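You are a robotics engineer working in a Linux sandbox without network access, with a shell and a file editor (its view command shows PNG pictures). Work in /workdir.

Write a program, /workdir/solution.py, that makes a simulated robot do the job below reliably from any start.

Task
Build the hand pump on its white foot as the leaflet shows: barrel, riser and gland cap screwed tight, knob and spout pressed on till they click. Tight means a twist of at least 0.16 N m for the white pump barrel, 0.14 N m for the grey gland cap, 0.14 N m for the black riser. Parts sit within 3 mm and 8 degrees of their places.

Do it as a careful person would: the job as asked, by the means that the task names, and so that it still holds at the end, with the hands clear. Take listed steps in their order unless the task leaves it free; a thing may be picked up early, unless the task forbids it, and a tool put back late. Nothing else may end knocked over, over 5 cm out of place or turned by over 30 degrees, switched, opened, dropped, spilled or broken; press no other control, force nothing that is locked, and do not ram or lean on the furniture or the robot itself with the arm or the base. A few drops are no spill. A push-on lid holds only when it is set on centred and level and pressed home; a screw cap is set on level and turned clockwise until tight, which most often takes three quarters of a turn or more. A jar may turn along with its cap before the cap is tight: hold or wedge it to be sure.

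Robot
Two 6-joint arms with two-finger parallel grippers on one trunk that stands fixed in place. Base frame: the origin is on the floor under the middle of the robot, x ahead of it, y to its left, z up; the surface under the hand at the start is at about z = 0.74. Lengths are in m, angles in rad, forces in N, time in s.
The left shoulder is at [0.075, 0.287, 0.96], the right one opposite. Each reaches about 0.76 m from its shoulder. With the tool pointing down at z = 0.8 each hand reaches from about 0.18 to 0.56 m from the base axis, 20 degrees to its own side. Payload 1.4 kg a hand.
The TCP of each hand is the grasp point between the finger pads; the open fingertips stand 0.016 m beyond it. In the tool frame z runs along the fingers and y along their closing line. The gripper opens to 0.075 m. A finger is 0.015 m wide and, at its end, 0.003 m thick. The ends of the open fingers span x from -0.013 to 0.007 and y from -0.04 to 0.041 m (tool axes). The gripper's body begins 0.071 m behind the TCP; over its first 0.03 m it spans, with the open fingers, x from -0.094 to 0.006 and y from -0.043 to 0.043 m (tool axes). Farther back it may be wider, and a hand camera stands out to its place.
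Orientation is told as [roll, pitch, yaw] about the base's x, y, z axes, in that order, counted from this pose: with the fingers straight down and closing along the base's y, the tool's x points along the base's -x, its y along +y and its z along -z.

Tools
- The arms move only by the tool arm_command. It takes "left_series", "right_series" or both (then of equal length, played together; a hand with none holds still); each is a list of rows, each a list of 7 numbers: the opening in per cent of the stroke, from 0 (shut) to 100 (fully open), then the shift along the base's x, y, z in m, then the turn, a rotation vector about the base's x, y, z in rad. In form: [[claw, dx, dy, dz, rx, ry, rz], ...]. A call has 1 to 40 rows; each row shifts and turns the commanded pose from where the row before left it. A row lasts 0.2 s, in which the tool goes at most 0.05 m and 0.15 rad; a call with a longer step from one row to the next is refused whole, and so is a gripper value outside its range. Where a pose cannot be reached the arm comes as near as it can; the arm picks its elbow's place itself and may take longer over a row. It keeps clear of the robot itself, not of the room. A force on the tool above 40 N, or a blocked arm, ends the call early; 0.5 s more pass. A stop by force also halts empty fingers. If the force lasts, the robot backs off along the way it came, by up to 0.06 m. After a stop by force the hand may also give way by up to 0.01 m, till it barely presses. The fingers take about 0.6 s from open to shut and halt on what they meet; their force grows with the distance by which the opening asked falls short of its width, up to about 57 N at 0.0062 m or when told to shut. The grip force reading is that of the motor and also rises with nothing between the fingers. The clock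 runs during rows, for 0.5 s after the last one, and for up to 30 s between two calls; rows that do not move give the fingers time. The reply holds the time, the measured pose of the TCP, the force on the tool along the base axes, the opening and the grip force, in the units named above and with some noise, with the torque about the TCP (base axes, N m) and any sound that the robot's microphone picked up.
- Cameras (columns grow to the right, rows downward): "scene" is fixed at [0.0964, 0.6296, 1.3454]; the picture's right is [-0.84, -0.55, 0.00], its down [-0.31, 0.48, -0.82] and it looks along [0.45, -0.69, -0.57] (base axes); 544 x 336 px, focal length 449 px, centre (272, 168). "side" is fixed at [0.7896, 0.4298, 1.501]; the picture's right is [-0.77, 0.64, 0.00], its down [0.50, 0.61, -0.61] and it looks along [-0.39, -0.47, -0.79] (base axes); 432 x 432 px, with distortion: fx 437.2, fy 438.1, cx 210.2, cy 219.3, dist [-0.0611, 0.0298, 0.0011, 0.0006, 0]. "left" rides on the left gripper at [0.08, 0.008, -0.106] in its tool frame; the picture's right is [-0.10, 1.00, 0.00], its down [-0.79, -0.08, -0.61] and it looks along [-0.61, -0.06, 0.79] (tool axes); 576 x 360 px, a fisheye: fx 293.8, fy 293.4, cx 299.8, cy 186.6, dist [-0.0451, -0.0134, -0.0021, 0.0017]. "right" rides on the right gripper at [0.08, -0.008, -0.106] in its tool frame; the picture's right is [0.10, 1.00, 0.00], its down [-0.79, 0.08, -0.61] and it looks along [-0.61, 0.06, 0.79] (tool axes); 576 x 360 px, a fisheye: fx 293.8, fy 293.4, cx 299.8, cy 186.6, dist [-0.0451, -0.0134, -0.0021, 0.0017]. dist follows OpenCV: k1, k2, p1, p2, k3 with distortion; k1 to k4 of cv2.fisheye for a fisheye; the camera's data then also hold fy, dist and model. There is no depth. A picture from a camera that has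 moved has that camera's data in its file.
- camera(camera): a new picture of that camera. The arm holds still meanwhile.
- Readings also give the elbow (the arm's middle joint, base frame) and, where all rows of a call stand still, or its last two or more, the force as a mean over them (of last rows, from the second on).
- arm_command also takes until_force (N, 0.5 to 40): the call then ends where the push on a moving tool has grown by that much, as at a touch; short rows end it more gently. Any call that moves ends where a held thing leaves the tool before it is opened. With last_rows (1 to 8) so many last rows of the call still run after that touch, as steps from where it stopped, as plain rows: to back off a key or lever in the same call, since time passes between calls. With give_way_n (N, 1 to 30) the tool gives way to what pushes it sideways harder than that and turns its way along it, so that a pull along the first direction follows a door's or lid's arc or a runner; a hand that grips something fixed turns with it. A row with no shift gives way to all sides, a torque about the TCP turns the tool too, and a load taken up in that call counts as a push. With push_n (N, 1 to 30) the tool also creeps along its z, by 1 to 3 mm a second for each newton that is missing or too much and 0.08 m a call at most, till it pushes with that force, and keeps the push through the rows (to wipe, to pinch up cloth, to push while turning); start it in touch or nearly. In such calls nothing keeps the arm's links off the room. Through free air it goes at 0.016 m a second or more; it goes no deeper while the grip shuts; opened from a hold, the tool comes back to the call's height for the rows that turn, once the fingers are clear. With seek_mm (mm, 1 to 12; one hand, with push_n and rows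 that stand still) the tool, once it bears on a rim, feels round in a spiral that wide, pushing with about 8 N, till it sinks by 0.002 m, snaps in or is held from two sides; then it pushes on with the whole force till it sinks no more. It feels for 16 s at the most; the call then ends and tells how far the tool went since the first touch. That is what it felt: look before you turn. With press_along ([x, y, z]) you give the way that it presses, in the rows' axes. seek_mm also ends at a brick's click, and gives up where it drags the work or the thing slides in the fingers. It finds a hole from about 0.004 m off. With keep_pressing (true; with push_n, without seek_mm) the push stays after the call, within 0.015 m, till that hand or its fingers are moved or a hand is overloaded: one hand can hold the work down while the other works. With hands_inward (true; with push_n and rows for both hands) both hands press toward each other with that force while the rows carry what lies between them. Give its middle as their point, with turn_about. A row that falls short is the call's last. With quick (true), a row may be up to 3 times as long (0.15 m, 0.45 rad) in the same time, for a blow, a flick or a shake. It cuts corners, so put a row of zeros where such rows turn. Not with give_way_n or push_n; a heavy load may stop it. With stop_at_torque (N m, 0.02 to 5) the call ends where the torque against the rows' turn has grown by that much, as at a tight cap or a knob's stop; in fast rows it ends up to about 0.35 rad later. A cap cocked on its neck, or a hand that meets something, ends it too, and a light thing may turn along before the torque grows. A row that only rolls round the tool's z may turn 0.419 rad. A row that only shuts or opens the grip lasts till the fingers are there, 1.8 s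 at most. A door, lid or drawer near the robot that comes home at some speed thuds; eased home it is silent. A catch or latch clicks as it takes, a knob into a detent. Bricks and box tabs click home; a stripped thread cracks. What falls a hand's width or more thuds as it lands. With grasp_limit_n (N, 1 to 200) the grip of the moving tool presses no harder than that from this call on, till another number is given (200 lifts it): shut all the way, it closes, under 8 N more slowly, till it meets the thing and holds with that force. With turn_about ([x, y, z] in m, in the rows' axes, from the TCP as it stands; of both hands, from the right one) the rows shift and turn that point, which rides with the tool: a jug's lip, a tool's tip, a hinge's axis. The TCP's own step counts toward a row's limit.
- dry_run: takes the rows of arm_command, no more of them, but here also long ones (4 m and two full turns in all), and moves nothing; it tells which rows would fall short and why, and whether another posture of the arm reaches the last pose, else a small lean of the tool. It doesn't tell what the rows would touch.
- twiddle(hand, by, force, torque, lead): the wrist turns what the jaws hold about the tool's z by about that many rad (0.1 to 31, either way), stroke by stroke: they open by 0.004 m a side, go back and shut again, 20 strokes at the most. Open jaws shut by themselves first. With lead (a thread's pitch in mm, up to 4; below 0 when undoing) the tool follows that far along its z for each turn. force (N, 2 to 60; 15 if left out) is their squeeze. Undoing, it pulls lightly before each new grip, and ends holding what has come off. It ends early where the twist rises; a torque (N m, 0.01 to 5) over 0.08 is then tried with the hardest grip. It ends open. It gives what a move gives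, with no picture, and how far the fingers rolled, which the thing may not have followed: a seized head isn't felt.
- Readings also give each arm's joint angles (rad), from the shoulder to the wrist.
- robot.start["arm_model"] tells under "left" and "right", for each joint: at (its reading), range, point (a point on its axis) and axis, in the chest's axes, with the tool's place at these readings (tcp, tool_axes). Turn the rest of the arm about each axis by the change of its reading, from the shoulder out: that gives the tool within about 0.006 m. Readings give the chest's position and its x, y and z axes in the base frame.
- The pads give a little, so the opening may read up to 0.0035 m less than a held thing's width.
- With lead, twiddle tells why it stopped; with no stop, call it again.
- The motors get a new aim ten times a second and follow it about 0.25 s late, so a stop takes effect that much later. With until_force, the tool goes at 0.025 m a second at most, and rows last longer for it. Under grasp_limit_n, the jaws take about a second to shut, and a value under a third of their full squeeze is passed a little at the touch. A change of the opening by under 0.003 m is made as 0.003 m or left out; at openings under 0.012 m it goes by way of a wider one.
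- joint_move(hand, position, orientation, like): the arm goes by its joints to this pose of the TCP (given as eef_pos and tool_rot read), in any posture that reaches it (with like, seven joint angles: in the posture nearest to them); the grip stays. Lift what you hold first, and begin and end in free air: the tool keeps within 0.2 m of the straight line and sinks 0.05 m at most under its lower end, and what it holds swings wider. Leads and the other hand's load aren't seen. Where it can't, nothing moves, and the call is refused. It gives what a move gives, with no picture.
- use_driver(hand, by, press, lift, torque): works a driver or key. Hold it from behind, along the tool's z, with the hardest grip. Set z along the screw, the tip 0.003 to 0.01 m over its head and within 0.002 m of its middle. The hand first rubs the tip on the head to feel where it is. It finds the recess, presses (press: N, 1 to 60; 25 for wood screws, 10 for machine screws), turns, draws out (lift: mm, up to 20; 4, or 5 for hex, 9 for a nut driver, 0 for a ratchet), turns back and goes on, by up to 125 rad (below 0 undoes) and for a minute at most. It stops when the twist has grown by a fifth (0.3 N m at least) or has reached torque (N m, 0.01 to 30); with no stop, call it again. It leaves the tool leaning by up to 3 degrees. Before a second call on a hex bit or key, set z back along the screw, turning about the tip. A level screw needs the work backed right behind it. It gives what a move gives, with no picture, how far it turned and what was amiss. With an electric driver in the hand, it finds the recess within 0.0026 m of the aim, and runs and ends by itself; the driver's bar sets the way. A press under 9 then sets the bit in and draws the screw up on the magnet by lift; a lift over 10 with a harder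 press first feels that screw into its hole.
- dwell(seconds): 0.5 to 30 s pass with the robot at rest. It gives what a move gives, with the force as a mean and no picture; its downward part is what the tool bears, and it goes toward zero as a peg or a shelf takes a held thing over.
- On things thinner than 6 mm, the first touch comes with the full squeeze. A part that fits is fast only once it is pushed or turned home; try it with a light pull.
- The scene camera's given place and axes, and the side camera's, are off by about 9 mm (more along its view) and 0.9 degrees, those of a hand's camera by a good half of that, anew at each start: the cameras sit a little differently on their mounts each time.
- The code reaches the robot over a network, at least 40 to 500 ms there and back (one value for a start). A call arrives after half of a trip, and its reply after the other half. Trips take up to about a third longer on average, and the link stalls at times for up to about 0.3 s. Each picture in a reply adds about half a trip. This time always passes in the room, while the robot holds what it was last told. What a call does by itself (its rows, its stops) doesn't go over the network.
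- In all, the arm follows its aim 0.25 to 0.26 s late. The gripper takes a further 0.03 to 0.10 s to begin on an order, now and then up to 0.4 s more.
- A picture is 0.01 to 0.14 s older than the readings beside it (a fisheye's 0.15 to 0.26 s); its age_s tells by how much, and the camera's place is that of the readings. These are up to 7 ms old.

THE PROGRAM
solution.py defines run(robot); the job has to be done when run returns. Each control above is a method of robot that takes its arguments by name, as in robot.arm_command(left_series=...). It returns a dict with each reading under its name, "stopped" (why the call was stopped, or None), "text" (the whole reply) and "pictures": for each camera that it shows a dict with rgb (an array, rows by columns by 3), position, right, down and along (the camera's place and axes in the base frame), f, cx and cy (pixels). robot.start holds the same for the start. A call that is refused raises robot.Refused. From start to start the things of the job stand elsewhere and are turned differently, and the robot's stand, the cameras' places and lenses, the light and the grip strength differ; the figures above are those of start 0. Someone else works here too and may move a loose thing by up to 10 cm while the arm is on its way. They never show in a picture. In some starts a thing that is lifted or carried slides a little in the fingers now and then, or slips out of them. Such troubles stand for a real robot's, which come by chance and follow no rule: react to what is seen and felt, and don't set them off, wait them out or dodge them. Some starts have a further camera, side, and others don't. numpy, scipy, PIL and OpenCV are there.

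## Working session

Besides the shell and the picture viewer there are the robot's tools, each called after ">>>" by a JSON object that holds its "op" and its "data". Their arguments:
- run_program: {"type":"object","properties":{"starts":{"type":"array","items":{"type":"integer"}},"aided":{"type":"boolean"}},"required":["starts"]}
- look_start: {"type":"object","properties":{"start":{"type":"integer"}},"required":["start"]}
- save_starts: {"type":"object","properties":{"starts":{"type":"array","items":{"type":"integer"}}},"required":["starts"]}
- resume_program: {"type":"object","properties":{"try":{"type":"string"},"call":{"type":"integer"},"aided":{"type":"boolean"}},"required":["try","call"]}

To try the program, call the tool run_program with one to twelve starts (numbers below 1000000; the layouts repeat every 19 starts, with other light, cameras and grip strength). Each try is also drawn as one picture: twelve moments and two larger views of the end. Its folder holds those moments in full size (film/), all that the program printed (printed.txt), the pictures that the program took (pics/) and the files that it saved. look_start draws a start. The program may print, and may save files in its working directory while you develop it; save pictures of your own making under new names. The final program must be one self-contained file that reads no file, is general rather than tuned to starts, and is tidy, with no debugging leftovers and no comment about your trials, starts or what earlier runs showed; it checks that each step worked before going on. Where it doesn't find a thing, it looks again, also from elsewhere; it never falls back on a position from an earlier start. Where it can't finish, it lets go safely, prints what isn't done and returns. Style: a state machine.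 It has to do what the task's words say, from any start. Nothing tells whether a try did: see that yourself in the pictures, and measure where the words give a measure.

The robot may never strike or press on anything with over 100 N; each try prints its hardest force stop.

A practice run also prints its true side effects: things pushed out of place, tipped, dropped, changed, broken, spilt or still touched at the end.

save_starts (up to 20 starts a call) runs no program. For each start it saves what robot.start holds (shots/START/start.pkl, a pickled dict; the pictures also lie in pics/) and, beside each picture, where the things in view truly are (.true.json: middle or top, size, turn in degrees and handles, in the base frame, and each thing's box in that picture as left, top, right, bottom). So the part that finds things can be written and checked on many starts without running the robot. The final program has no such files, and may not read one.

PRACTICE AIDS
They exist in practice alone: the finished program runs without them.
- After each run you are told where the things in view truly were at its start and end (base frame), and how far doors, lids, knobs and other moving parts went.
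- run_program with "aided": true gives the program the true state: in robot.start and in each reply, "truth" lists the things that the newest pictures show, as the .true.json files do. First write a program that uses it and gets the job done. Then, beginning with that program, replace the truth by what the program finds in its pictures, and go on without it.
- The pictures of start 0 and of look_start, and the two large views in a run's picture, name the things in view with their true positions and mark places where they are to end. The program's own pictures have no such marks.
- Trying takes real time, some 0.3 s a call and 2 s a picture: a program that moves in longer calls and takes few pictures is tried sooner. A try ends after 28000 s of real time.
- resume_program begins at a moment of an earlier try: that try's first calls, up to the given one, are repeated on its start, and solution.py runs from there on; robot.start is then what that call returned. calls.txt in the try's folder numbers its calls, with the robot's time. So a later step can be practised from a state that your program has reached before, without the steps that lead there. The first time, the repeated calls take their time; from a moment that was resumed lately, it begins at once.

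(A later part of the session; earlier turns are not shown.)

```bash
cd /workdir && grep -n "" runs/058_start232/log.txt | cut -c1-200 | sed -n 1,200p | grep -v "straight\|settle\|lowest" | tail -60; ls runs/058_start232
```

```text
5:[68]   grip 38 28.9 33.9
6:[70]   hold 0.659 [-1.9  0.1  0.1  0.3  0.3 -0.4] foot [True] 
7:[70] SET_IN strainer  |r t41 z16 ->seat
8:[73]   hold 0.696 [-0.2  0.   0.7 -0.2  0.3  0.2] foot [True] 
11:[78]   push 4 [-1.8 -0.9 38.9] [0.5 0.6] [6.4 2.7 0.6]
12:[78]   in [-1.8 -0.9 38.9] [0.5 0.6]
14:[82] VERIFY strainer 
15:[83]   built 0.78 87 [ 0.1 -0.1 29.8] [ 0.  -0.5] yaw 30
16:[85]   built 0.78 152 [ 0.4 -0.1 29.4] [-0.2 -0.2] yaw 30
17:[85] CK 1
18:[85] APPROACH valve  |r t40 z18 ->seat
19:[92]   grip 38 23.5 33.4
21:[94]   hold 0.805 [-0.2  0.2 -1.  -0.2 -1.2  0.1] foot [True] 
22:[94] SET_IN valve  |r t30 z18 ->seat
23:[97]   hold 0.793 [ 0.1 -0.   0.2 -0.1  0.7  0.1] foot [True] 
26:[100]   in [ 0.4  0.9 46.7] [-0.1  0.2]
27:[104] VERIFY valve 
28:[105]   built 0.85 30 [-0.2  0.2 39.7] [-0.1  0. ] yaw -14
29:[107]   built 0.83 63 [ 0.   0.2 39.2] [-0.  0.] yaw -13
30:[107] CK 2
31:[107] APPROACH valve  |l t50 z18 ->seat
33:[116]   grip 38 14.6 29.7
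34:[118]   hold 0.751 [ 0.4 -0.1  0.  -0.   1.8  0.1] foot [True] 
35:[118] SET_IN valve  |l t48 z19 ->seat
36:[121]   hold 0.762 [-0.1 -0.   0.1  0.1 -0.4 -0.1] foot [True] 
39:[125]   in [-0.6 -0.  37. ] [ 0.9 -0.1]
41:[129] VERIFY valve 
42:[130]   built 0.84 24 [ 0.1 -0.  31. ] [-0.1  0.1] yaw 0
43:[132]   built 0.85 47 [ 0.2 -0.1 30.8] [-0. -0.] yaw 0
44:[132] CK 3a
45:[132] CK 3b
46:[132] CK 3c
47:[132] CK 3d
48:[132] CK 3e
49:[132] CK 3f
50:[132] APPROACH barrel  |l t-40 z51 ->0(0.45,0.24) |l t40 z35 ->seat
51:[134] TROUBLE it is no longer there 
52:[134] RECOVER barrel 
53:[140]   hunt white barrel 0.78 [776.85 225.6  763.53]
54:[140] TROUBLE no grasp takes it to its place 
55:[140] RECOVER barrel 
56:[146]   hunt white barrel 0.55 [780.71 227.04 763.5 ]
57:[146] TROUBLE no grasp takes it to its place 
58:[146] RECOVER barrel 
59:[157]   hunt white barrel 0.78 [776.83 225.67 763.59]
60:[157] TROUBLE no grasp takes it to its place 
61:[157] RECOVER barrel 
62:[163]   hunt white barrel 0.79 [777.06 225.49 763.53]
63:[163] TROUBLE no grasp takes it to its place 
64:[163] RECOVER barrel 
65:[174]   hunt white barrel 0.81 [776.8  226.16 763.62]
66:[174] TROUBLE no grasp takes it to its place 
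67:[174] RECOVER barrel 
68:[184]   hunt white barrel 0.80 [776.09 225.59 763.56]
69:[184] TROUBLE no grasp takes it to its place 
70:[184] RECOVER barrel 
71:[195]   hunt white barrel 0.69 [777.2  225.82 763.49]
72:[195] TROUBLE no grasp takes it to its place 
73:[195] END todo 6
74:[195] cpu 91.7 rss 583
0.ck
1.ck
2.ck
3a.ck
3b.ck
3c.ck
3d.ck
3e.ck
3f.ck
calls.txt
film
film.png
lags.pkl
log.pkl
log.txt
pics
printed.txt
solution.py
```

```bash
cd /workdir && cat src/75_planning.py
```

```text
# ---------------------------------------------------------------------------- planning grasps

SPINS = np.arange(24) * 15 * DEG
FINGER_GAP = 5.5 * MM
STANDOFF = 60 * MM


def strain(value, bad, good, slack=0.0):
    """A cost that grows from 0 to 1 as a value sinks from good to bad, grows on through the slack,
    and is endless beyond."""
    return np.where(value > bad - slack, (np.maximum(good - value, 0) / (good - bad)) ** 2, np.inf)


def ways_out(tools):
    """The two directions in which a hand may leave a grasp: backward, or mainly upward."""
    return np.stack([-tools[..., :3, 2], unit(UP - 0.3 * tools[..., :3, 2])])


class Grasps:
    """The ways to hold a part across its centre line, as poses of the tool in the part's frame.

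    A row holds one kind of grasp at each spin about the axis, if the part is round; spins of
    one kind are the same to the part, so it may be taken at one and left at another. The first
    row is kept for the grasp that a hand has at present."""
    PAD_POINTS = np.array([(0, 0), (0, 6), (0, 10), (0, 12.5), (3, 12), (-3, 12)]) * MM

    def __init__(self, part):
        self.part = part
        kinds = [*self.by_bands(), *(() if part.round else self.by_bend())]
        tools, widths, costs = (np.array(x) for x in zip(*kinds))
        openings = np.minimum(widths + 2 * FINGER_GAP, Arm.STROKE)
        fits = np.concatenate([self.gap(tools[i:i + 1000], widths[i:i + 1000], slack=2.5 * MM) > -1.2 * MM
                               for i in range(0, len(tools), 1000)])
        rows = np.append(0, np.flatnonzero(fits))
        self.spins = frame(rot_z(SPINS if part.round else SPINS[:1]))
        self.tools, self.widths, self.openings = self.spins @ tools[rows, None], widths[rows], openings[rows]
        self.costs = np.append(np.inf, costs[fits])
        self.above = {}
        self.daring = 0.0  # by how much the gripper may cut into its safety margin

    def by_bands(self):
        """Tool poses, widths and costs; the more of a band lies well within the pads, the better."""
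        part = self.part
        for low, high, radius in part.bands:
            band = line(UP * low, UP * high, 40)
            heights = np.linspace(low + 3 * MM, high - 2 * MM, int((high - low) / (13 * MM)) + 2)
            bulky = radius > 16 * MM and high - low > 20 * MM
            for height, tilt, (x, z) in product(heights, np.arange(-180, 180, 10) * DEG, self.PAD_POINTS):
                tool = tilted_tool(UP * height, 0, tilt) @ frame(place=(-x, 0, -z))
                across, _, along = apply(inverse(tool), band).T
                contact = (high - low) * np.mean((abs(across) < 6 * MM) & (abs(along - 2 * MM) < 13 * MM))
                if contact > 4.5 * MM and not (bulky and z > 11 * MM):
                    cost = (1.5 * ramp(contact, 13 * MM, 4.5 * MM) ** 2 + (0.6 + 4 * bulky) * ramp(z, 6 * MM, 13 * MM)
                            + 5 * abs(height - part.shape.middle[2]))
                    for spin in SPINS[:1] if part.round else SPINS:
                        yield frame(rot_z(spin)) @ tool, 2 * radius, cost

    def by_bend(self):
        """The spout may be held flat by its bend, which leaves no doubt about where it points; or
        with one finger inside its hook, to get it out of a tight spot."""
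        spout, headings = self.part.shape, (0, np.pi)
        for (index, cost), heading, tilt in product(((5, -0.7), (9, -1.1)), headings, np.arange(-50, 71, 10) * DEG):
            yield tilted_tool(spout.path[index], heading, tilt), 2 * spout.tube, cost
        for index, heading, tilt, side in product(range(6, 26, 3), headings, np.arange(50, 131, 20) * DEG, (1, -1)):
            tube = frame(rot_between(UP, spout.tangents[index]) @ rot_z(np.pi / 2), spout.path[index])
            tool = tube @ tilted_tool(np.zeros(3), heading, side * tilt) @ frame(place=(0, 0, -12 * MM))
            yield tool, 2 * spout.tube + 1.5 * MM, 1.5 + 0.05 * index

    def square(self):
        """Which kinds have the part's axis between the fingers, as it has to be for putting it in."""
        sideways = inverse(self.tools[:, 0])[:, 1]
        return (abs(sideways[:, 2]) < 0.45) & (abs(sideways[:, 3]) < 25 * MM)

    def adopt(self, hold):
        self.tools[0], self.widths[0] = self.spins @ inverse(hold.pose), hold.width + MM
        self.openings[0] = min(self.widths[0] + 2 * FINGER_GAP, Arm.STROKE)
        self.above = {}

    def shun(self, kind):
        """Makes a kind of grasp that went wrong dearer, and those like it."""
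        steps = difference(self.tools[:, 0], self.tools[kind, 0])
        self.costs += 0.6 * ((norm(steps[:, :3]) < 8 * MM) & (norm(steps[:, 3:]) < 12 * DEG))

    def gap(self, tools, widths, slack=0.0):
        """How far the gripper stays from the part itself."""
        girth = np.where(SKIN_OPENS.any(axis=1), SKIN_GIRTH / 2 - slack * (SKIN_GIRTH > 0), SKIN_GIRTH)
        return (self.part.shape.distance(gripper_points(tools, widths)) - girth).min(axis=-1)

    def above_table(self, pose):
        """Which grasps stay above the table with the part at this pose."""
        key = tuple(np.round(pose[2], 4))
        if key not in self.above:
            ups = np.einsum("i,ksij->ksj", pose[2], self.tools)
            heights = (ups[..., :3] @ (SKIN + SKIN_OPENS * self.openings[:, None, None]).transpose(0, 2, 1)
                       - SKIN_GIRTH / 2).min(axis=-1)
            lowest = TABLE_Z - np.where(np.isinf(self.costs), 4 * MM, 1.5 * MM)
            self.above[key] = heights + ups[..., 3] > lowest[:, None]
        return self.above[key]


@dataclass
class Reach:
    """How a hand gets round a part: the tool's pose, the way out, the opening, the part's width."""
    arm: Arm
    tool: np.ndarray
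    way: np.ndarray
    opening: float
    width: float

    def outside(self, share=1.0):
        return shifted(self.tool, share * STANDOFF * self.way)

    def turned(self, centre, turns):
        """The tool's poses when it is turned about the vertical through the centre."""
        return [turned_about(self.tool, centre, rot_z(turn)) for turn in turns]


class Stand:
    """A pose at which a part is taken or left, with the cost of each kind of grasp there.
    The costs go by the arms' reach alone until the stand is checked for room. A part that is
    left at a lean settles into another stand, its rest."""

    def __init__(self, bench, grasps, pose, cost=0.0, seat=False, rest=None):
        self.bench, self.grasps, self.pose, self.cost, self.seat = bench, grasps, pose, cost, seat
        self.rest, self.checked = rest or self, False
        self.costs = np.array([self.spin_costs(hand)[0].min(axis=1) for hand in HANDS])

    def check(self):
        self.checked = True
        self.costs = np.array([self.spin_costs(hand)[0].min(axis=1) for hand in HANDS])
        return self

    def taking(self):
        """What it costs each hand to take the part from here by each kind of grasp."""
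        return self.costs + self.grasps.costs

    def spin_costs(self, hand, kinds=None):
        """The cost of each grasp, and the better way out of it."""
        grasps, part, arm = self.grasps, self.grasps.part, self.bench.arms[hand]
        costs, ways = np.full(grasps.tools.shape[:2], np.inf), np.zeros(grasps.tools.shape[:2], int)
        allowed = grasps.above_table(self.pose).copy()
        if self.seat:
            allowed[~grasps.square()] = False
        if kinds is not None:
            allowed[~np.isin(np.arange(len(allowed)), kinds)] = False
        if not allowed.any():
            return costs, ways
        tools = self.pose @ grasps.tools[allowed]
        q, margin = arm.model.joints(tools, rough=True)
        if self.seat:
            margin = np.minimum(margin, arm.model.joints(shifted(tools, UP * (part.entry + 20 * MM)), rough=True)[1])
        aside = abs(q[:, 4] - np.pi / 2)
        wrist_bend = 0.12 * (aside ** 2 + q[:, 5] ** 2) + ramp(aside, 0.9, 1.4) ** 2
        costs[allowed] = 5 * strain(margin, 0.06, 0.28) + wrist_bend
        if self.checked and np.isfinite(costs).any():
            kept = np.isfinite(costs)
            extra, ways[kept] = self.room_costs(arm, np.nonzero(kept)[0], self.pose @ grasps.tools[kept])
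            costs[kept] += extra
        return costs, ways

    def room_costs(self, arm, kinds, tools):
        bench, grasps, part = self.bench, self.grasps, self.grasps.part
        bodies, openings = bench.bodies(without=part), grasps.openings[kinds]
        q = arm.model.joints(tools, rough=True)[0]
        room, above = bench.room(arm, tools, q, openings, bodies)
        if self.seat:
            room = np.minimum(room, bench.room(arm, tools, q, grasps.widths[kinds], bodies)[0])
        lenient = np.where(kinds == 0, 2 * MM, 0)
        costs = (3 * strain(room + lenient, 0.5 * MM, 7 * MM, grasps.daring)
                 + ramp(above, 5 * MM, 0.5 * MM) ** 2 + 4 * ramp(above, 0.8 * MM, -1.5 * MM))
        options = np.full((2, len(tools)), np.inf)
        hooked = not part.round and self.pose[2, 2] > 0.5  # a finger that rises would lift the spout by its hook
        for option, way in zip(options, ways_out(tools)[:1 if hooked else 2]):
            live = np.isfinite(costs)
            option[live] = 0
            for share, least in ((1, 9 * MM), (0.6, 3 * MM), (0.25, 0.5 * MM)):
                if live.any():
                    backed = shifted(tools[live], way[live] * share * STANDOFF)
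                    q, margin = arm.model.joints(backed, rough=True)
                    room = bench.room(arm, backed, q, openings[live], bodies)[0] + lenient[live]
                    gap = grasps.gap(inverse(self.pose) @ backed, openings[live]) + lenient[live]
                    cramp = np.maximum(strain(room, least, least + 5 * MM, grasps.daring), strain(gap, MM, 6 * MM))
                    option[live] = np.maximum(option[live], cramp + strain(margin, 0.05, 0.12))
                    live = np.isfinite(option)
        return costs + options.min(axis=0), (options + [[0], [0.05]]).argmin(axis=0)

    def allows(self, hand, kind):
        return np.isfinite(self.spin_costs(hand, [kind])[0]).any()

    def grasp(self, hand, kind):
        """The reach for the best spin of this kind of grasp."""
        costs, ways = self.spin_costs(hand, [kind])
        spin = costs[kind].argmin()
        if np.isinf(costs[kind, spin]):
            raise Trouble("there is no room for the hand")
        return self.reach(hand, kind, spin, ways[kind, spin])

    def reach(self, hand, kind, spin, way, turns=(0,)):
        """The fingers open as wide as is of use, and as the room allows through these turns."""
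        bench, grasps, arm = self.bench, self.grasps, self.bench.arms[hand]
        tool = self.pose @ grasps.tools[kind, spin]
        way = ways_out(tool)[way]
        tools = np.array([shifted(tool, share * STANDOFF * way) for share in (0.25, 0.5, 1)]
                         + [turned_about(tool, self.pose[:3, 3], rot_z(turn)) for turn in turns])
        openings = np.minimum(grasps.openings[kind] + np.arange(0, 13, 3) * MM, Arm.STROKE)
        q, bodies = arm.model.joints(tools)[0], bench.bodies(without=grasps.part)
        rooms = np.array([np.min(bench.room(arm, tools, q, opening, bodies), axis=1) for opening in openings])
        roomy = (rooms >= np.minimum(rooms[0] - 0.3 * MM, (openings[:, None] - grasps.widths[kind]) / 2)).all(axis=1)
        return Reach(arm, tool, way, openings[roomy].max(), grasps.widths[kind])


@dataclass
class Leg:
    """One carry: the hand, its kind of grasp, and where it leaves the part."""
    hand: str
    kind: int
    goal: Stand


def taking_stand(bench, grasps, pose):
    """The stand of a part that is to be taken. Where a round one is hard to take, the spins
    between the usual ones are tried as well."""
    stands = [Stand(bench, grasps, pose).check()]
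    if grasps.part.round and stands[0].taking().min() > 3:
        stands += [Stand(bench, grasps, pose @ frame(rot_z(share * SPINS[1]))).check() for share in np.arange(1, 5) / 5]
    return min(stands, key=lambda stand: stand.taking().min())


def seat_stands(bench, grasps):
    """Loose parts may be let go a little above their seat; the spout may go in turned aside."""
    part = grasps.part
    raised = UP * {"loose": min(0.45 * part.entry, 7 * MM), "screw": part.perch - MM, "click": 0}[part.joint]
    stands = []
    for turn in (0,) if part.round else np.arange(-120, 121, 15) * DEG:
        pose = shifted(bench.seat(part, turn), raised)
        if part.round or bench.distance(apply(pose, part.shape.path), bench.bodies(without=part)).min() > 14 * MM:
            stands.append(Stand(bench, grasps, pose, 0.5 * abs(turn) + 0.5 * (turn != 0), seat=True))
    return stands


def relay_stands(bench, grasps):
    """Poses on free patches of the table where a part may wait for a new grasp."""
    part, ground, bodies = grasps.part, bench.ground, bench.bodies(without=grasps.part) + bench.reserved
    inside = ndimage.distance_transform_edt(ground.inside)[::4, ::4] * ground.CELL
    cells = ground.cells[::4, ::4]
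    room = np.minimum(inside + 10 * MM, 0.075)
    for body in bodies:
        outline = apply(body.pose, np.vstack(body.shape.lumps))[:, :2]
        room = np.minimum(room, norm(cells[..., None, :2] - outline).min(axis=-1))
    room[bodies[0].distance(cells) < 0] = 0
    near, far = np.sort([norm(cells - arm_base(hand) * [1, 1, 0] - UP * TABLE_Z) for hand in HANDS], axis=0)
    worth = np.where((room > part.shape.radius + 12 * MM) & (near < 0.6), room - 0.15 * near - 0.05 * far, -1)
    brink = ramp(np.minimum(*ground.margins())[::4, ::4] * ground.CELL, 0.11, 0.03)
    stands = []
    for _ in range(12):
        spot = np.unravel_index(worth.argmax(), worth.shape)
        if worth[spot] == -1:
            break
        worth[norm(cells - cells[spot]) < 65 * MM] = -1
        for rest in part.rests:
            skin = apply(rest, part.skin)
            footing = np.ptp(skin[skin[:, 2] < skin[:, 2].min() + 0.8 * MM, :2], axis=0).max()
            on_end = part.round and abs(rest[2, 2]) > 0.99
            for yaw in (0,) if on_end else SPINS[::2]:
                pose = frame(rot_z(yaw), cells[spot] * [1, 1, 0]) @ rest
                points = apply(pose, part.skin[::5])
                room_left = bench.distance(points, bodies).min()
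                if room_left > 10 * MM and ground.inside[ground.index(points)].all():
                    cost = (3 * ramp(footing, 12 * MM, 4 * MM) + 0.5 * (not on_end)
                            + ramp(room_left, 30 * MM, 10 * MM) + brink[spot])
                    stands.append(Stand(bench, grasps, pose, cost))
    return stands


def leaning_stands(relays):
    """Leaving a round part on its side at a slight lean spares the hand some of its turn."""
    stands = []
    for relay in relays:
        part, pose = relay.grasps.part, relay.pose
        if part.round and abs(pose[2, 2]) < 0.3:
            pose = turned_about(pose, apply(pose, part.shape.middle), pose[:3, :3] @ rot_y(10 * DEG) @ pose[:3, :3].T)
            pose = shifted(pose, (TABLE_Z - apply(pose, part.skin)[:, 2].min()) * UP)
            stands.append(Stand(relay.bench, relay.grasps, pose, relay.cost + 2, rest=relay))
    return stands


def cheapest_route(taken, relays, seats, kind_costs, direct):
    """The legs by way of up to three relays to a seat, and their cost, given the cost for each hand
    to take the part by each kind of grasp, and whether it may go to the seat directly."""
    stands = relays + seats
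    costs, extras = np.array([stand.costs for stand in stands]), np.array([stand.cost for stand in stands])
    origins, rounds, best = None, [], (np.inf, 0, 0)
    for count in range(4 if relays else 1):
        totals = (costs + taken).reshape(len(stands), -1)
        values = totals.min(axis=1) + extras
        rounds.append((totals.argmin(axis=1), origins))
        last = len(relays) + values[len(relays):].argmin()
        if count or direct:
            best = min(best, (values[last], count, last))
        if relays:
            onward = np.array([relay.rest.costs for relay in relays]) + values[:len(relays), None, None]
            taken, origins = onward.min(axis=0) + kind_costs + 2.5, onward.argmin(axis=0).ravel()
    value, count, index = best
    legs = []
    for choices, origins in rounds[count::-1] if np.isfinite(value) else []:
        side, kind = divmod(choices[index], len(kind_costs))
        legs.insert(0, Leg(HANDS[side], kind, stands[index]))
        index = None if origins is None else origins[choices[index]]
    return legs, value


def plan_route(bench, grasps, taken):
    """The legs that take a part to its seat; it waits on the table only where that pays, or
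    where other parts are to come first."""
    seats, relays = seat_stands(bench, grasps), []
    widenings = [(3.5, lambda: relay_stands(bench, grasps)), (20, lambda: leaning_stands(relays))]
    while seats:
        legs, value = cheapest_route(taken, relays, seats, grasps.costs, not bench.coming)
        unchecked = {stand for leg in legs for stand in (leg.goal, leg.goal.rest) if not stand.checked}
        for stand in unchecked:
            stand.check()
        if not unchecked:
            if not widenings or value < widenings[0][0]:
                return legs, value
            relays += widenings.pop(0)[1]()
    return [], np.inf


def shut_in(stand, later):
    """Whether a part would later be much harder to take from its stand than it is now."""
    return taking_stand(later, stand.grasps, stand.pose).taking().min() > stand.taking().min() + 1.5


def in_the_way(stand):
    """The loose parts that make it much harder to take a part from its stand, each with the
    gripper's bodies along the way that they block."""
    bare = copy(stand.bench)
    bare.loose = {}
    alone = taking_stand(bare, stand.grasps, stand.pose)
    if stand.taking().min() <= alone.taking().min() + 3:
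        return []
    side, kind = np.unravel_index(alone.taking().argmin(), alone.costs.shape)
    reach = alone.grasp(HANDS[side], kind)
    way = [body for share in (0, 0.5, 1) for body in gripper_bodies(reach.outside(share), reach.opening)]
    return [(part, way) for part, sighting in stand.bench.loose.items() if part is not stand.grasps.part
            and min(body.distance(apply(sighting.pose, part.skin)).min() for body in way) < 8 * MM]


def plan_stroke(bench, grasps, pose, angle):
    """The best reach to turn a seated part through as much of an angle as may be, and the turns
    that it allows."""
    turns = np.linspace(0, angle, int(abs(angle) / SPINS[1] - 1e-6) + 2)
    stands = [Stand(bench, grasps, pose @ frame(rot_z(turn))) for turn in (turns[:1] if grasps.part.round else turns)]
    leans, options = angle_between(grasps.tools[:, 0, :3, 2], -UP), []
    for stand in stands:
        stand.checked = True
    for hand in HANDS:
        worst, ways = first, _ = stands[0].spin_costs(hand)
        for count in range(1, len(turns)):
            worst = np.maximum(worst, np.roll(first, count, axis=1) if grasps.part.round
                               else stands[count].spin_costs(hand, np.flatnonzero(np.isfinite(worst)))[0])
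            totals = worst + (grasps.costs + 0.5 * leans)[:, None] + 8 / count
            kind, spin = np.unravel_index(totals.argmin(), totals.shape)
            options.append((totals[kind, spin], count, hand, kind, spin, ways[kind, spin]))
    cost, count, *choice = min(options)
    if np.isinf(cost):
        raise Trouble("no hand can turn it")
    return stands[0].reach(*choice, turns[:count + 1]), turns[:count + 1]
```

View /workdir/runs/058_start232/film.png

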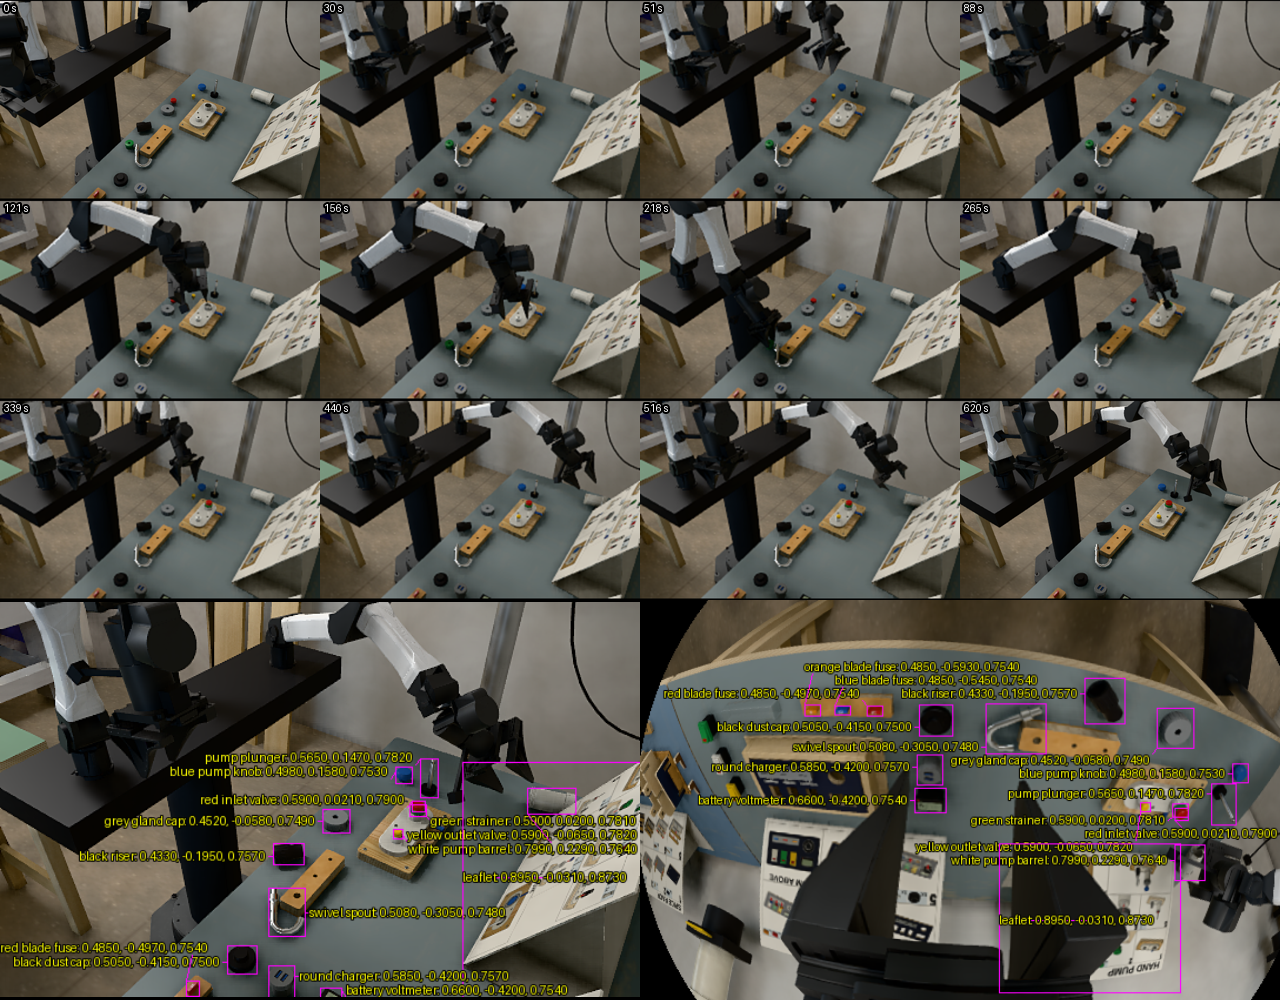

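```bash
cd /workdir && cat dev/hook.py | head -120; cat dev/res.py; sed -n 1,60p src/45_motion.py; grep -n "def solve_joints" -A40 src/40_arm.py
```

```text
# logging hooks for practice runs
from util import *
import lib,builtins,traceback,functools
LOG=open("log.txt","w");T0=time.process_time();REC=[];NC=[0]
def log(*a): builtins.print('[%d]'%NC[0],*[np.array2string(x,precision=2,suppress_small=True,max_line_width=200) if isinstance(x,np.ndarray) else ('%.3g'%x if isinstance(x,float) else x) for x in a],file=LOG,flush=True)
def mm(d): return np.r_[d[:3]*1e3,d[3:]/DEG].round(1)
def after(cls,name):
    def deco(f):
        old=getattr(cls,name)
        @functools.wraps(old)
        def new(self,*a,**k):
            r=old(self,*a,**k);f(self,r,*a,**k);return r
        setattr(cls,name,new)
    return deco
class Counting:
    def __init__(s,r): s.r=r;s.start=r.start;s.Refused=r.Refused
    def __getattr__(s,n):
        f=getattr(s.r,n)
        def g(*a,**k):
            NC[0]+=1;r=f(*a,**k)
            if r.get('stopped') or 'out of reach' in r['text']: log('  STOP',r.get('stopped') or [l[:260] for l in r['text'].split('\n') if 'reach' in l])
            for l in r['text'].split('\n'):
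                if any(w in l for w in ('sound','click','thud','crack','heard')): log('  SOUND',l[:160])
            return r
        return g
@after(Bench,'look')
def _(s,v,arm):
    REC.append(pack(v,arm,n=NC[0],ok=v.sighted,doubt=v.doubt,hold=s.hold and (s.hold.part.name,s.hold.pose),things={**{p.name:x.pose for p,x in s.loose.items()},**{p.name:x for p,x in s.built.items()}}))
@after(Bench,'survey')
def _(s,r):
    log('foot',s.foot[:2,3],*['%s %.2f'%(p.name.split()[-1],x.merit) for p,x in s.loose.items()])
@after(Bench,'hunt')
def _(s,r,p,*a): log('  hunt',p.name,r and '%.2f'%s.loose[p].merit,r and apply(s.loose[p].pose,p.shape.middle)*1e3)
@after(Job,'note')
def _(s,r,t): log('NOTE',t)
@after(Arm,'straight')
def _(s,r,tool,*a,**k):
    if r>2.5*MM and k.get('free',True): log('  straight',mm(difference(s.tool,tool))[:3])
@after(Arm,'settle')
def _(s,r,tool,onward,point=(0,0,0),**k): log('  settle',((apply(s.tool,np.array(point))-apply(tool,np.array(point)))*1e3).round(1),where(s))
def where(s):
    h=CUR[0].bench.hold
    if not h: return ''
    p=inverse(CUR[0].bench.foot)@s.tool@h.pose;return '%s %s'%(((p[:3,3]-h.part.seat*[1,1,0])*1e3).round(1),(p[:2,2]/DEG).round(1))
@after(Arm,'push')
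def _(s,r,tools,point,force,**k):
    if len(tools)!=4: log('  push',force,where(s),np.array(s.reply[s.hand+'_force']))
@after(Job,'feel_hold')
def _(s,r):
    if sys._getframe(2).f_code.co_name in('set_in','passes'): log('  in',where(s.bench.hold.arm))
@after(Bench,'lowest_hold')
def _(s,r,*a): log('  lowest',r*1e3)
@after(Bench,'sight_opening')
def _(s,r,v,h):
    if h: log('  opening',r[:2]*1e3)
@after(Bench,'sight_built')
def _(s,r,part,views):
    p=inverse(s.foot)@r.pose;log('  built %.2f %d'%(r.merit,r.count),((p[:3,3]-part.seat*[1,1,0])*1e3).round(1),(p[:2,2]/DEG).round(1),'yaw %.0f'%(np.arctan2(p[1,0],p[0,0])/DEG))
@after(Job,'reach_seated')
def _(s,r,*a): log('  stroke',r[0].arm.hand,'tilt %.0f arc %.0f w %.0f op %.0f z %.0f'%(np.arccos(-r[0].tool[2,2])/DEG,r[1][-1]/DEG,r[0].width*1e3,r[0].opening*1e3,(r[0].tool[2,3]-TABLE_Z)*1e3))
_st=Job.stroke
def st(s,*a):
    o=[]
    try:
        for t in _st(s,*a): o.append(t);yield t
    finally: log('   tw',' '.join('%d'%(t*100) for t in o))
Job.stroke=st
@after(Arm,'grip')
def _(s,r,f):
    if sys._getframe(3).f_code.co_name!='screw': log('  grip',f,s.width*1e3,s.reply[s.hand+'_finger_force'])
_sh=Bench.sight_hold
def sh(s,v):
    p=s.hold.pose;r=_sh(s,v);m=frame(place=s.hold.part.shape.middle);log('  hold',float(r.support),mm(difference(r.pose@m,p@m)),'foot',[x.sighted for x in v],'DOUBT'*int(s.hold.doubts(r)));REC[-len(v)]['hold']=(s.hold.part.name,r.pose);return r
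Bench.sight_hold=sh
def legs(j):
    o='';g=j.grasps
    for l in j.legs or []:
        T=g.tools[l.kind,0];tau=np.arctan2(T[0,2],-T[2,2])/DEG if g.part.round else np.arccos(-T[2,2])/DEG
        o+=' |%s t%d z%d ->%s'%(l.hand[0],round(tau),(T@[0,0,.016,1])[2]*1e3,'seat' if l.goal.seat else '%d(%.2f,%.2f)'%(np.arccos(np.clip(l.goal.pose[2,2],-1,1))/DEG,*l.goal.pose[:2,3]))
    return o
def drive(j,state,stop=lambda j,s:False):
    try:
        while state and not stop(j,state):
            if state.__name__=='next_part' and j.todo and CK: checkpoint(j,'%d%s'%(9-len(j.todo),('' if j.todo[0] is not BARREL else chr(108-len(j.turns)) if len(j.turns)<12 else 'z')+('x' if j.turns[0][1] else 'y' if any(p is j.todo[0] for _,p in j.made_way) else '')))
            if state.__name__ not in('next_part','locate','plan','pick','carry'): log(state.__name__.upper(),j.part and j.part.name.split()[-1],legs(j) if state.__name__ in('approach','set_in','set_down') else '')
            try: state=state()
            except (Trouble,j.robot.Refused,ValueError) as t: log('TROUBLE',t,'' if isinstance(t,Trouble) else traceback.format_exc());j.troubles.append(str(t));state=j.recover if len(j.troubles)<17 else None
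    except Exception: log(traceback.format_exc());state=None
    return state
def save(j):
    pickle.dump((j.bench.foot,REC,{p.name:x for p,x in j.bench.built.items()}),open('log.pkl','wb'));log('cpu',time.process_time()-T0,'rss',__import__('resource').getrusage(0).ru_maxrss>>10)
def slim(v):
    w=copy(v);w.rgb=w.slope_x=w.slope_y=w.strokes=None;w.classes={'table':v.classes['table']};return w
def checkpoint(j,name):
    r=j.robot;j.robot=None
    for a in j.bench.arms.values():a.robot=None
    G=j.grasps,j.start,j.legs,j.outlook
    if name[0].isdigit(): j.grasps=j.start=j.legs=j.outlook=None
    for v in j.bench.surveyed: v.strokes=None
    V=j.bench.surveyed;j.bench.surveyed=[slim(v) for v in V]
    pickle.dump((j,NC[0]),open(name+'.ck','wb'));j.robot=r;j.bench.surveyed=V;j.grasps,j.start,j.legs,j.outlook=G;log('CK',name)
    for a in j.bench.arms.values():a.robot=r
def restore(robot,f):
    import io
    j,NC[0]=pickle.load(open(f,'rb'));j.robot=robot;byname={p.name:p for p in PARTS};b=j.bench
    for a in b.arms.values():a.robot=robot;a.other=b.arms[OTHER[a.hand]]
    j.todo=[byname[p.name] for p in j.todo];b.loose={byname[p.name]:x for p,x in b.loose.items()};b.built={byname[p.name]:x for p,x in b.built.items()}
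    b.traces={byname[p.name]:x for p,x in b.traces.items()};j.made_way={(byname[p.name],byname[q.name]) for p,q in getattr(j,'made_way',())};j.turns=[(byname[p.name],w) for p,w in j.turns] if hasattr(j,'turns') else [(byname[p.name],[]) for p in [x for x in j.todo if PARTS.index(x)<3]+j.after_barrel[::-1]+[x for x in j.todo if PARTS.index(x)>=3]];b.reserved=[];j.part=j.part and byname[j.part.name]
    j.progress=getattr(j,'progress',None);b.handled={byname[p.name] for p in getattr(b,'handled',())}
    if b.hold:b.hold.part=byname[b.hold.part.name]
    if j.grasps:j.grasps.part=byname[j.grasps.part.name]
    return j
LAGS=[];CK=True
_ll=Lag.learn
def ll(s,q,ways,lead): LAGS.append((s.hand,NC[0],q,ways,lead,CUR and CUR[0].bench.hold and CUR[0].bench.hold.part.name));_ll(s,q,ways,lead)
Lag.learn=ll;CUR=[]
_dr=drive
def drive(j,*a,**k): CUR[:]=[j];return _dr(j,*a,**k)
_sv=save
def save(j): log('END todo',len(j.todo));_sv(j);pickle.dump(LAGS,open('lags.pkl','wb'))
# res.py run ck [stop_todo]: writes a solution.py that resumes from a checkpoint
import sys,re
run,ck=sys.argv[1:3];left=sys.argv[3] if len(sys.argv)>3 else '0'
open('/workdir/solution.py','w').write('''import sys;sys.path.insert(0,'/workdir/dev')
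from hook import *
def run(robot):
    j=restore(Counting(robot),'/workdir/runs/%s/%s.ck');drive(j,j.next_part,lambda j,s:len(j.troubles)>7 or 0<len(j.todo)<=%s);save(j)
'''%(run,ck,left))
print(run,re.search(r'\[(\d+)\] CK %s\n'%ck,open('/workdir/runs/%s/log.txt'%run).read()).group(1))
# ---------------------------------------------------------------------------- moving the arms

class ArmModel:
    """Where the tool truly is for given readings, learned from sights of the foot.

    Its values come in sixes: the pose of the arm's base, the joints' zeros, their give under
    gravity, their backlash, and the seat of the gripper."""
    USUAL = np.concatenate([np.zeros(6), [0, -0.015, 0, 0.03, 0, 0], [0, 0.0015, 0.0015, 0.012, 0.012, 0],
                            [0.001, 0, -0.001, -0.001, 0, 0], np.zeros(6)])
    SPREAD = np.concatenate([[0.03, 0.03, 0.004, 0.003, 0.003, 0.08], [0.005, 0.03, 0.03, 0.04, 0.04, 0.06],
                             [1e-5, 0.001, 0.001, 0.008, 0.008, 1e-5], np.full(6, 0.0025),
                             np.full(3, 0.0015), np.full(3, 0.008)])
    SCATTER = np.diag(np.repeat([0.6 * MM, 0.2 * DEG], 3) ** 2)

    def __init__(self, hand):
        self.hand = hand
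        self.values, self.doubt = self.USUAL.copy(), np.diag(self.SPREAD ** 2)
        self.mount = frame()
        self.sights = []

    def terms(self, q, trailing, values):
        offsets = (values[..., 6:12] + values[..., 12:18] * gravity_torques(self.hand, q)
                   + values[..., 18:24] * trailing)
        return twist(values[..., :6]), offsets, twist(values[..., 24:])

    def tool(self, q, trailing=0.0, values=None):
        base, offsets, seat = self.terms(q, trailing, self.values if values is None else values)
        return base @ arm_chain(self.hand, q + offsets)[0] @ seat

    def joints(self, tool, trailing=0.0, rough=False):
        """The readings at which the tool is truly at these poses, and their margins. The rough
        ones, for planning, go by the torques of a usual posture."""
        base, _, seat = self.terms(np.zeros(6), 0.0, self.values)
        q, margin = solve_joints(self.hand, inverse(base) @ tool @ inverse(seat))
        if rough:
            q = q - self.values[6:12] - self.values[12:18] * [0, 6.5, 5.2, 0.4, 0, 0]
        else:
            q = q - self.terms(q - self.values[6:12], trailing, self.values)[1]
        bend = q[..., 2] - FOREARM_CRANK
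        limits = np.minimum(q - JOINT_LOW, JOINT_HIGH - q).min(axis=-1)
        return q, np.minimum(np.minimum(limits, 1.5 * (0.985 - np.cos(np.maximum(bend, 0)))), margin + 0.04)

    def camera(self, q, trailing):
        """The camera's poses, and how they change with each value."""
        poses = self.tool(q, trailing, self.values + 1e-5 * np.eye(31, 30, -1)[:, None]) @ self.mount
        return poses[0], 1e5 * difference(poses[1:], poses[0]).transpose(1, 2, 0)

    def expect(self, q, trailing):
        """The camera's pose at these readings and its covariance."""
        poses, slopes = self.camera(q[None], trailing[None])
        return poses[0], slopes[0] @ self.doubt @ slopes[0].T + self.SCATTER

    def learn(self, q, trailing, camera, covariance):
        self.sights.append((q, trailing, camera, np.linalg.inv(covariance + self.SCATTER)))
        q, trailing, seen, weights = (np.array(x) for x in zip(*self.sights))
        for first_round in (True, False, False):
            poses, slopes = self.camera(q, trailing)
            miss = difference(seen, poses)
            trust = 1 / (1 + np.einsum("ni,nij,nj->n", miss, weights, miss) / 20)
            if first_round:
32:def solve_joints(hand, tool):
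33-    """The joint angles for tool poses, and how far they stay from the joints' limits and from a
34-    stretched elbow; that margin is below zero where a pose is out of reach."""
35-    side = SIDE[hand]
36-    wrist = tool[..., :3, 3] - tool[..., :3, :3] @ WRIST_TO_TCP - arm_base(hand)
37-    swing = np.arctan2(wrist[..., 1], wrist[..., 0])
38-    turn = rot_z(-swing) @ tool[..., :3, :3] @ WRIST_TO_TOOL.T
39-    yaw = np.arcsin(np.clip(turn[..., 1, 0], -1, 1))
40-    pitch = np.pi + wrap(np.arctan2(-turn[..., 2, 0], turn[..., 0, 0]) - np.pi / 2)
41-    roll = np.arctan2(-turn[..., 1, 2], turn[..., 1, 1])
42-    out = np.hypot(wrist[..., 0], wrist[..., 1]) - 0.02 - WRIST_LINK * np.sin(pitch)
43-    high = wrist[..., 2] - WRIST_LINK * np.cos(pitch)
44-    cosine = (out ** 2 + high ** 2 - UPPER_ARM ** 2 - FOREARM ** 2) / (2 * UPPER_ARM * FOREARM)
45-    bend = np.arccos(np.clip(cosine, -1, 1))
46-    lean = np.arctan2(out, high) - np.arctan2(FOREARM * np.sin(bend), UPPER_ARM + FOREARM * np.cos(bend))
47-    q = np.stack([-side * swing, lean, bend + FOREARM_CRANK, pitch - lean - bend - FOREARM_CRANK,
48-                  np.pi / 2 + side * yaw, -side * roll], axis=-1)
49-    margin = np.minimum(q - JOINT_LOW, JOINT_HIGH - q).min(axis=-1)
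50-    return q, np.minimum(margin, 1.5 * (0.985 - cosine))
51-
52-
53-def jacobian(hand, q):
54-    tool, points, axes = arm_chain(hand, q)
55-    return np.hstack([np.cross(axes, tool[:3, 3] - points), axes]).T
56-
57-
58-def gravity_torques(hand, q):
59-    tool, points, axes = arm_chain(hand, q)
60-    masses = ((1.5, (points[..., 1, :] + points[..., 2, :]) / 2, 2),
61-              (1.0, (points[..., 2, :] + points[..., 3, :]) / 2, 3),
62-              (0.45, points[..., 3, :], 3), (0.4, points[..., 4, :], 4),
63-              (0.7, tool[..., :3, :] @ [-0.044, 0, -0.1, 1], 6))
64-    torques = np.zeros(np.shape(q))
65-    for mass, centre, bearers in masses:
66-        moments = np.cross(centre[..., None, :] - points, -9.81 * mass * UP)
67-        torques[..., :bearers] += np.sum(moments * axes, axis=-1)[..., :bearers]
68-    return torques
69-
70-
71-def trunk_room(hand, q):
72-    """How far the gripper stays from the robot's own stand and from the post of its arm."""
```

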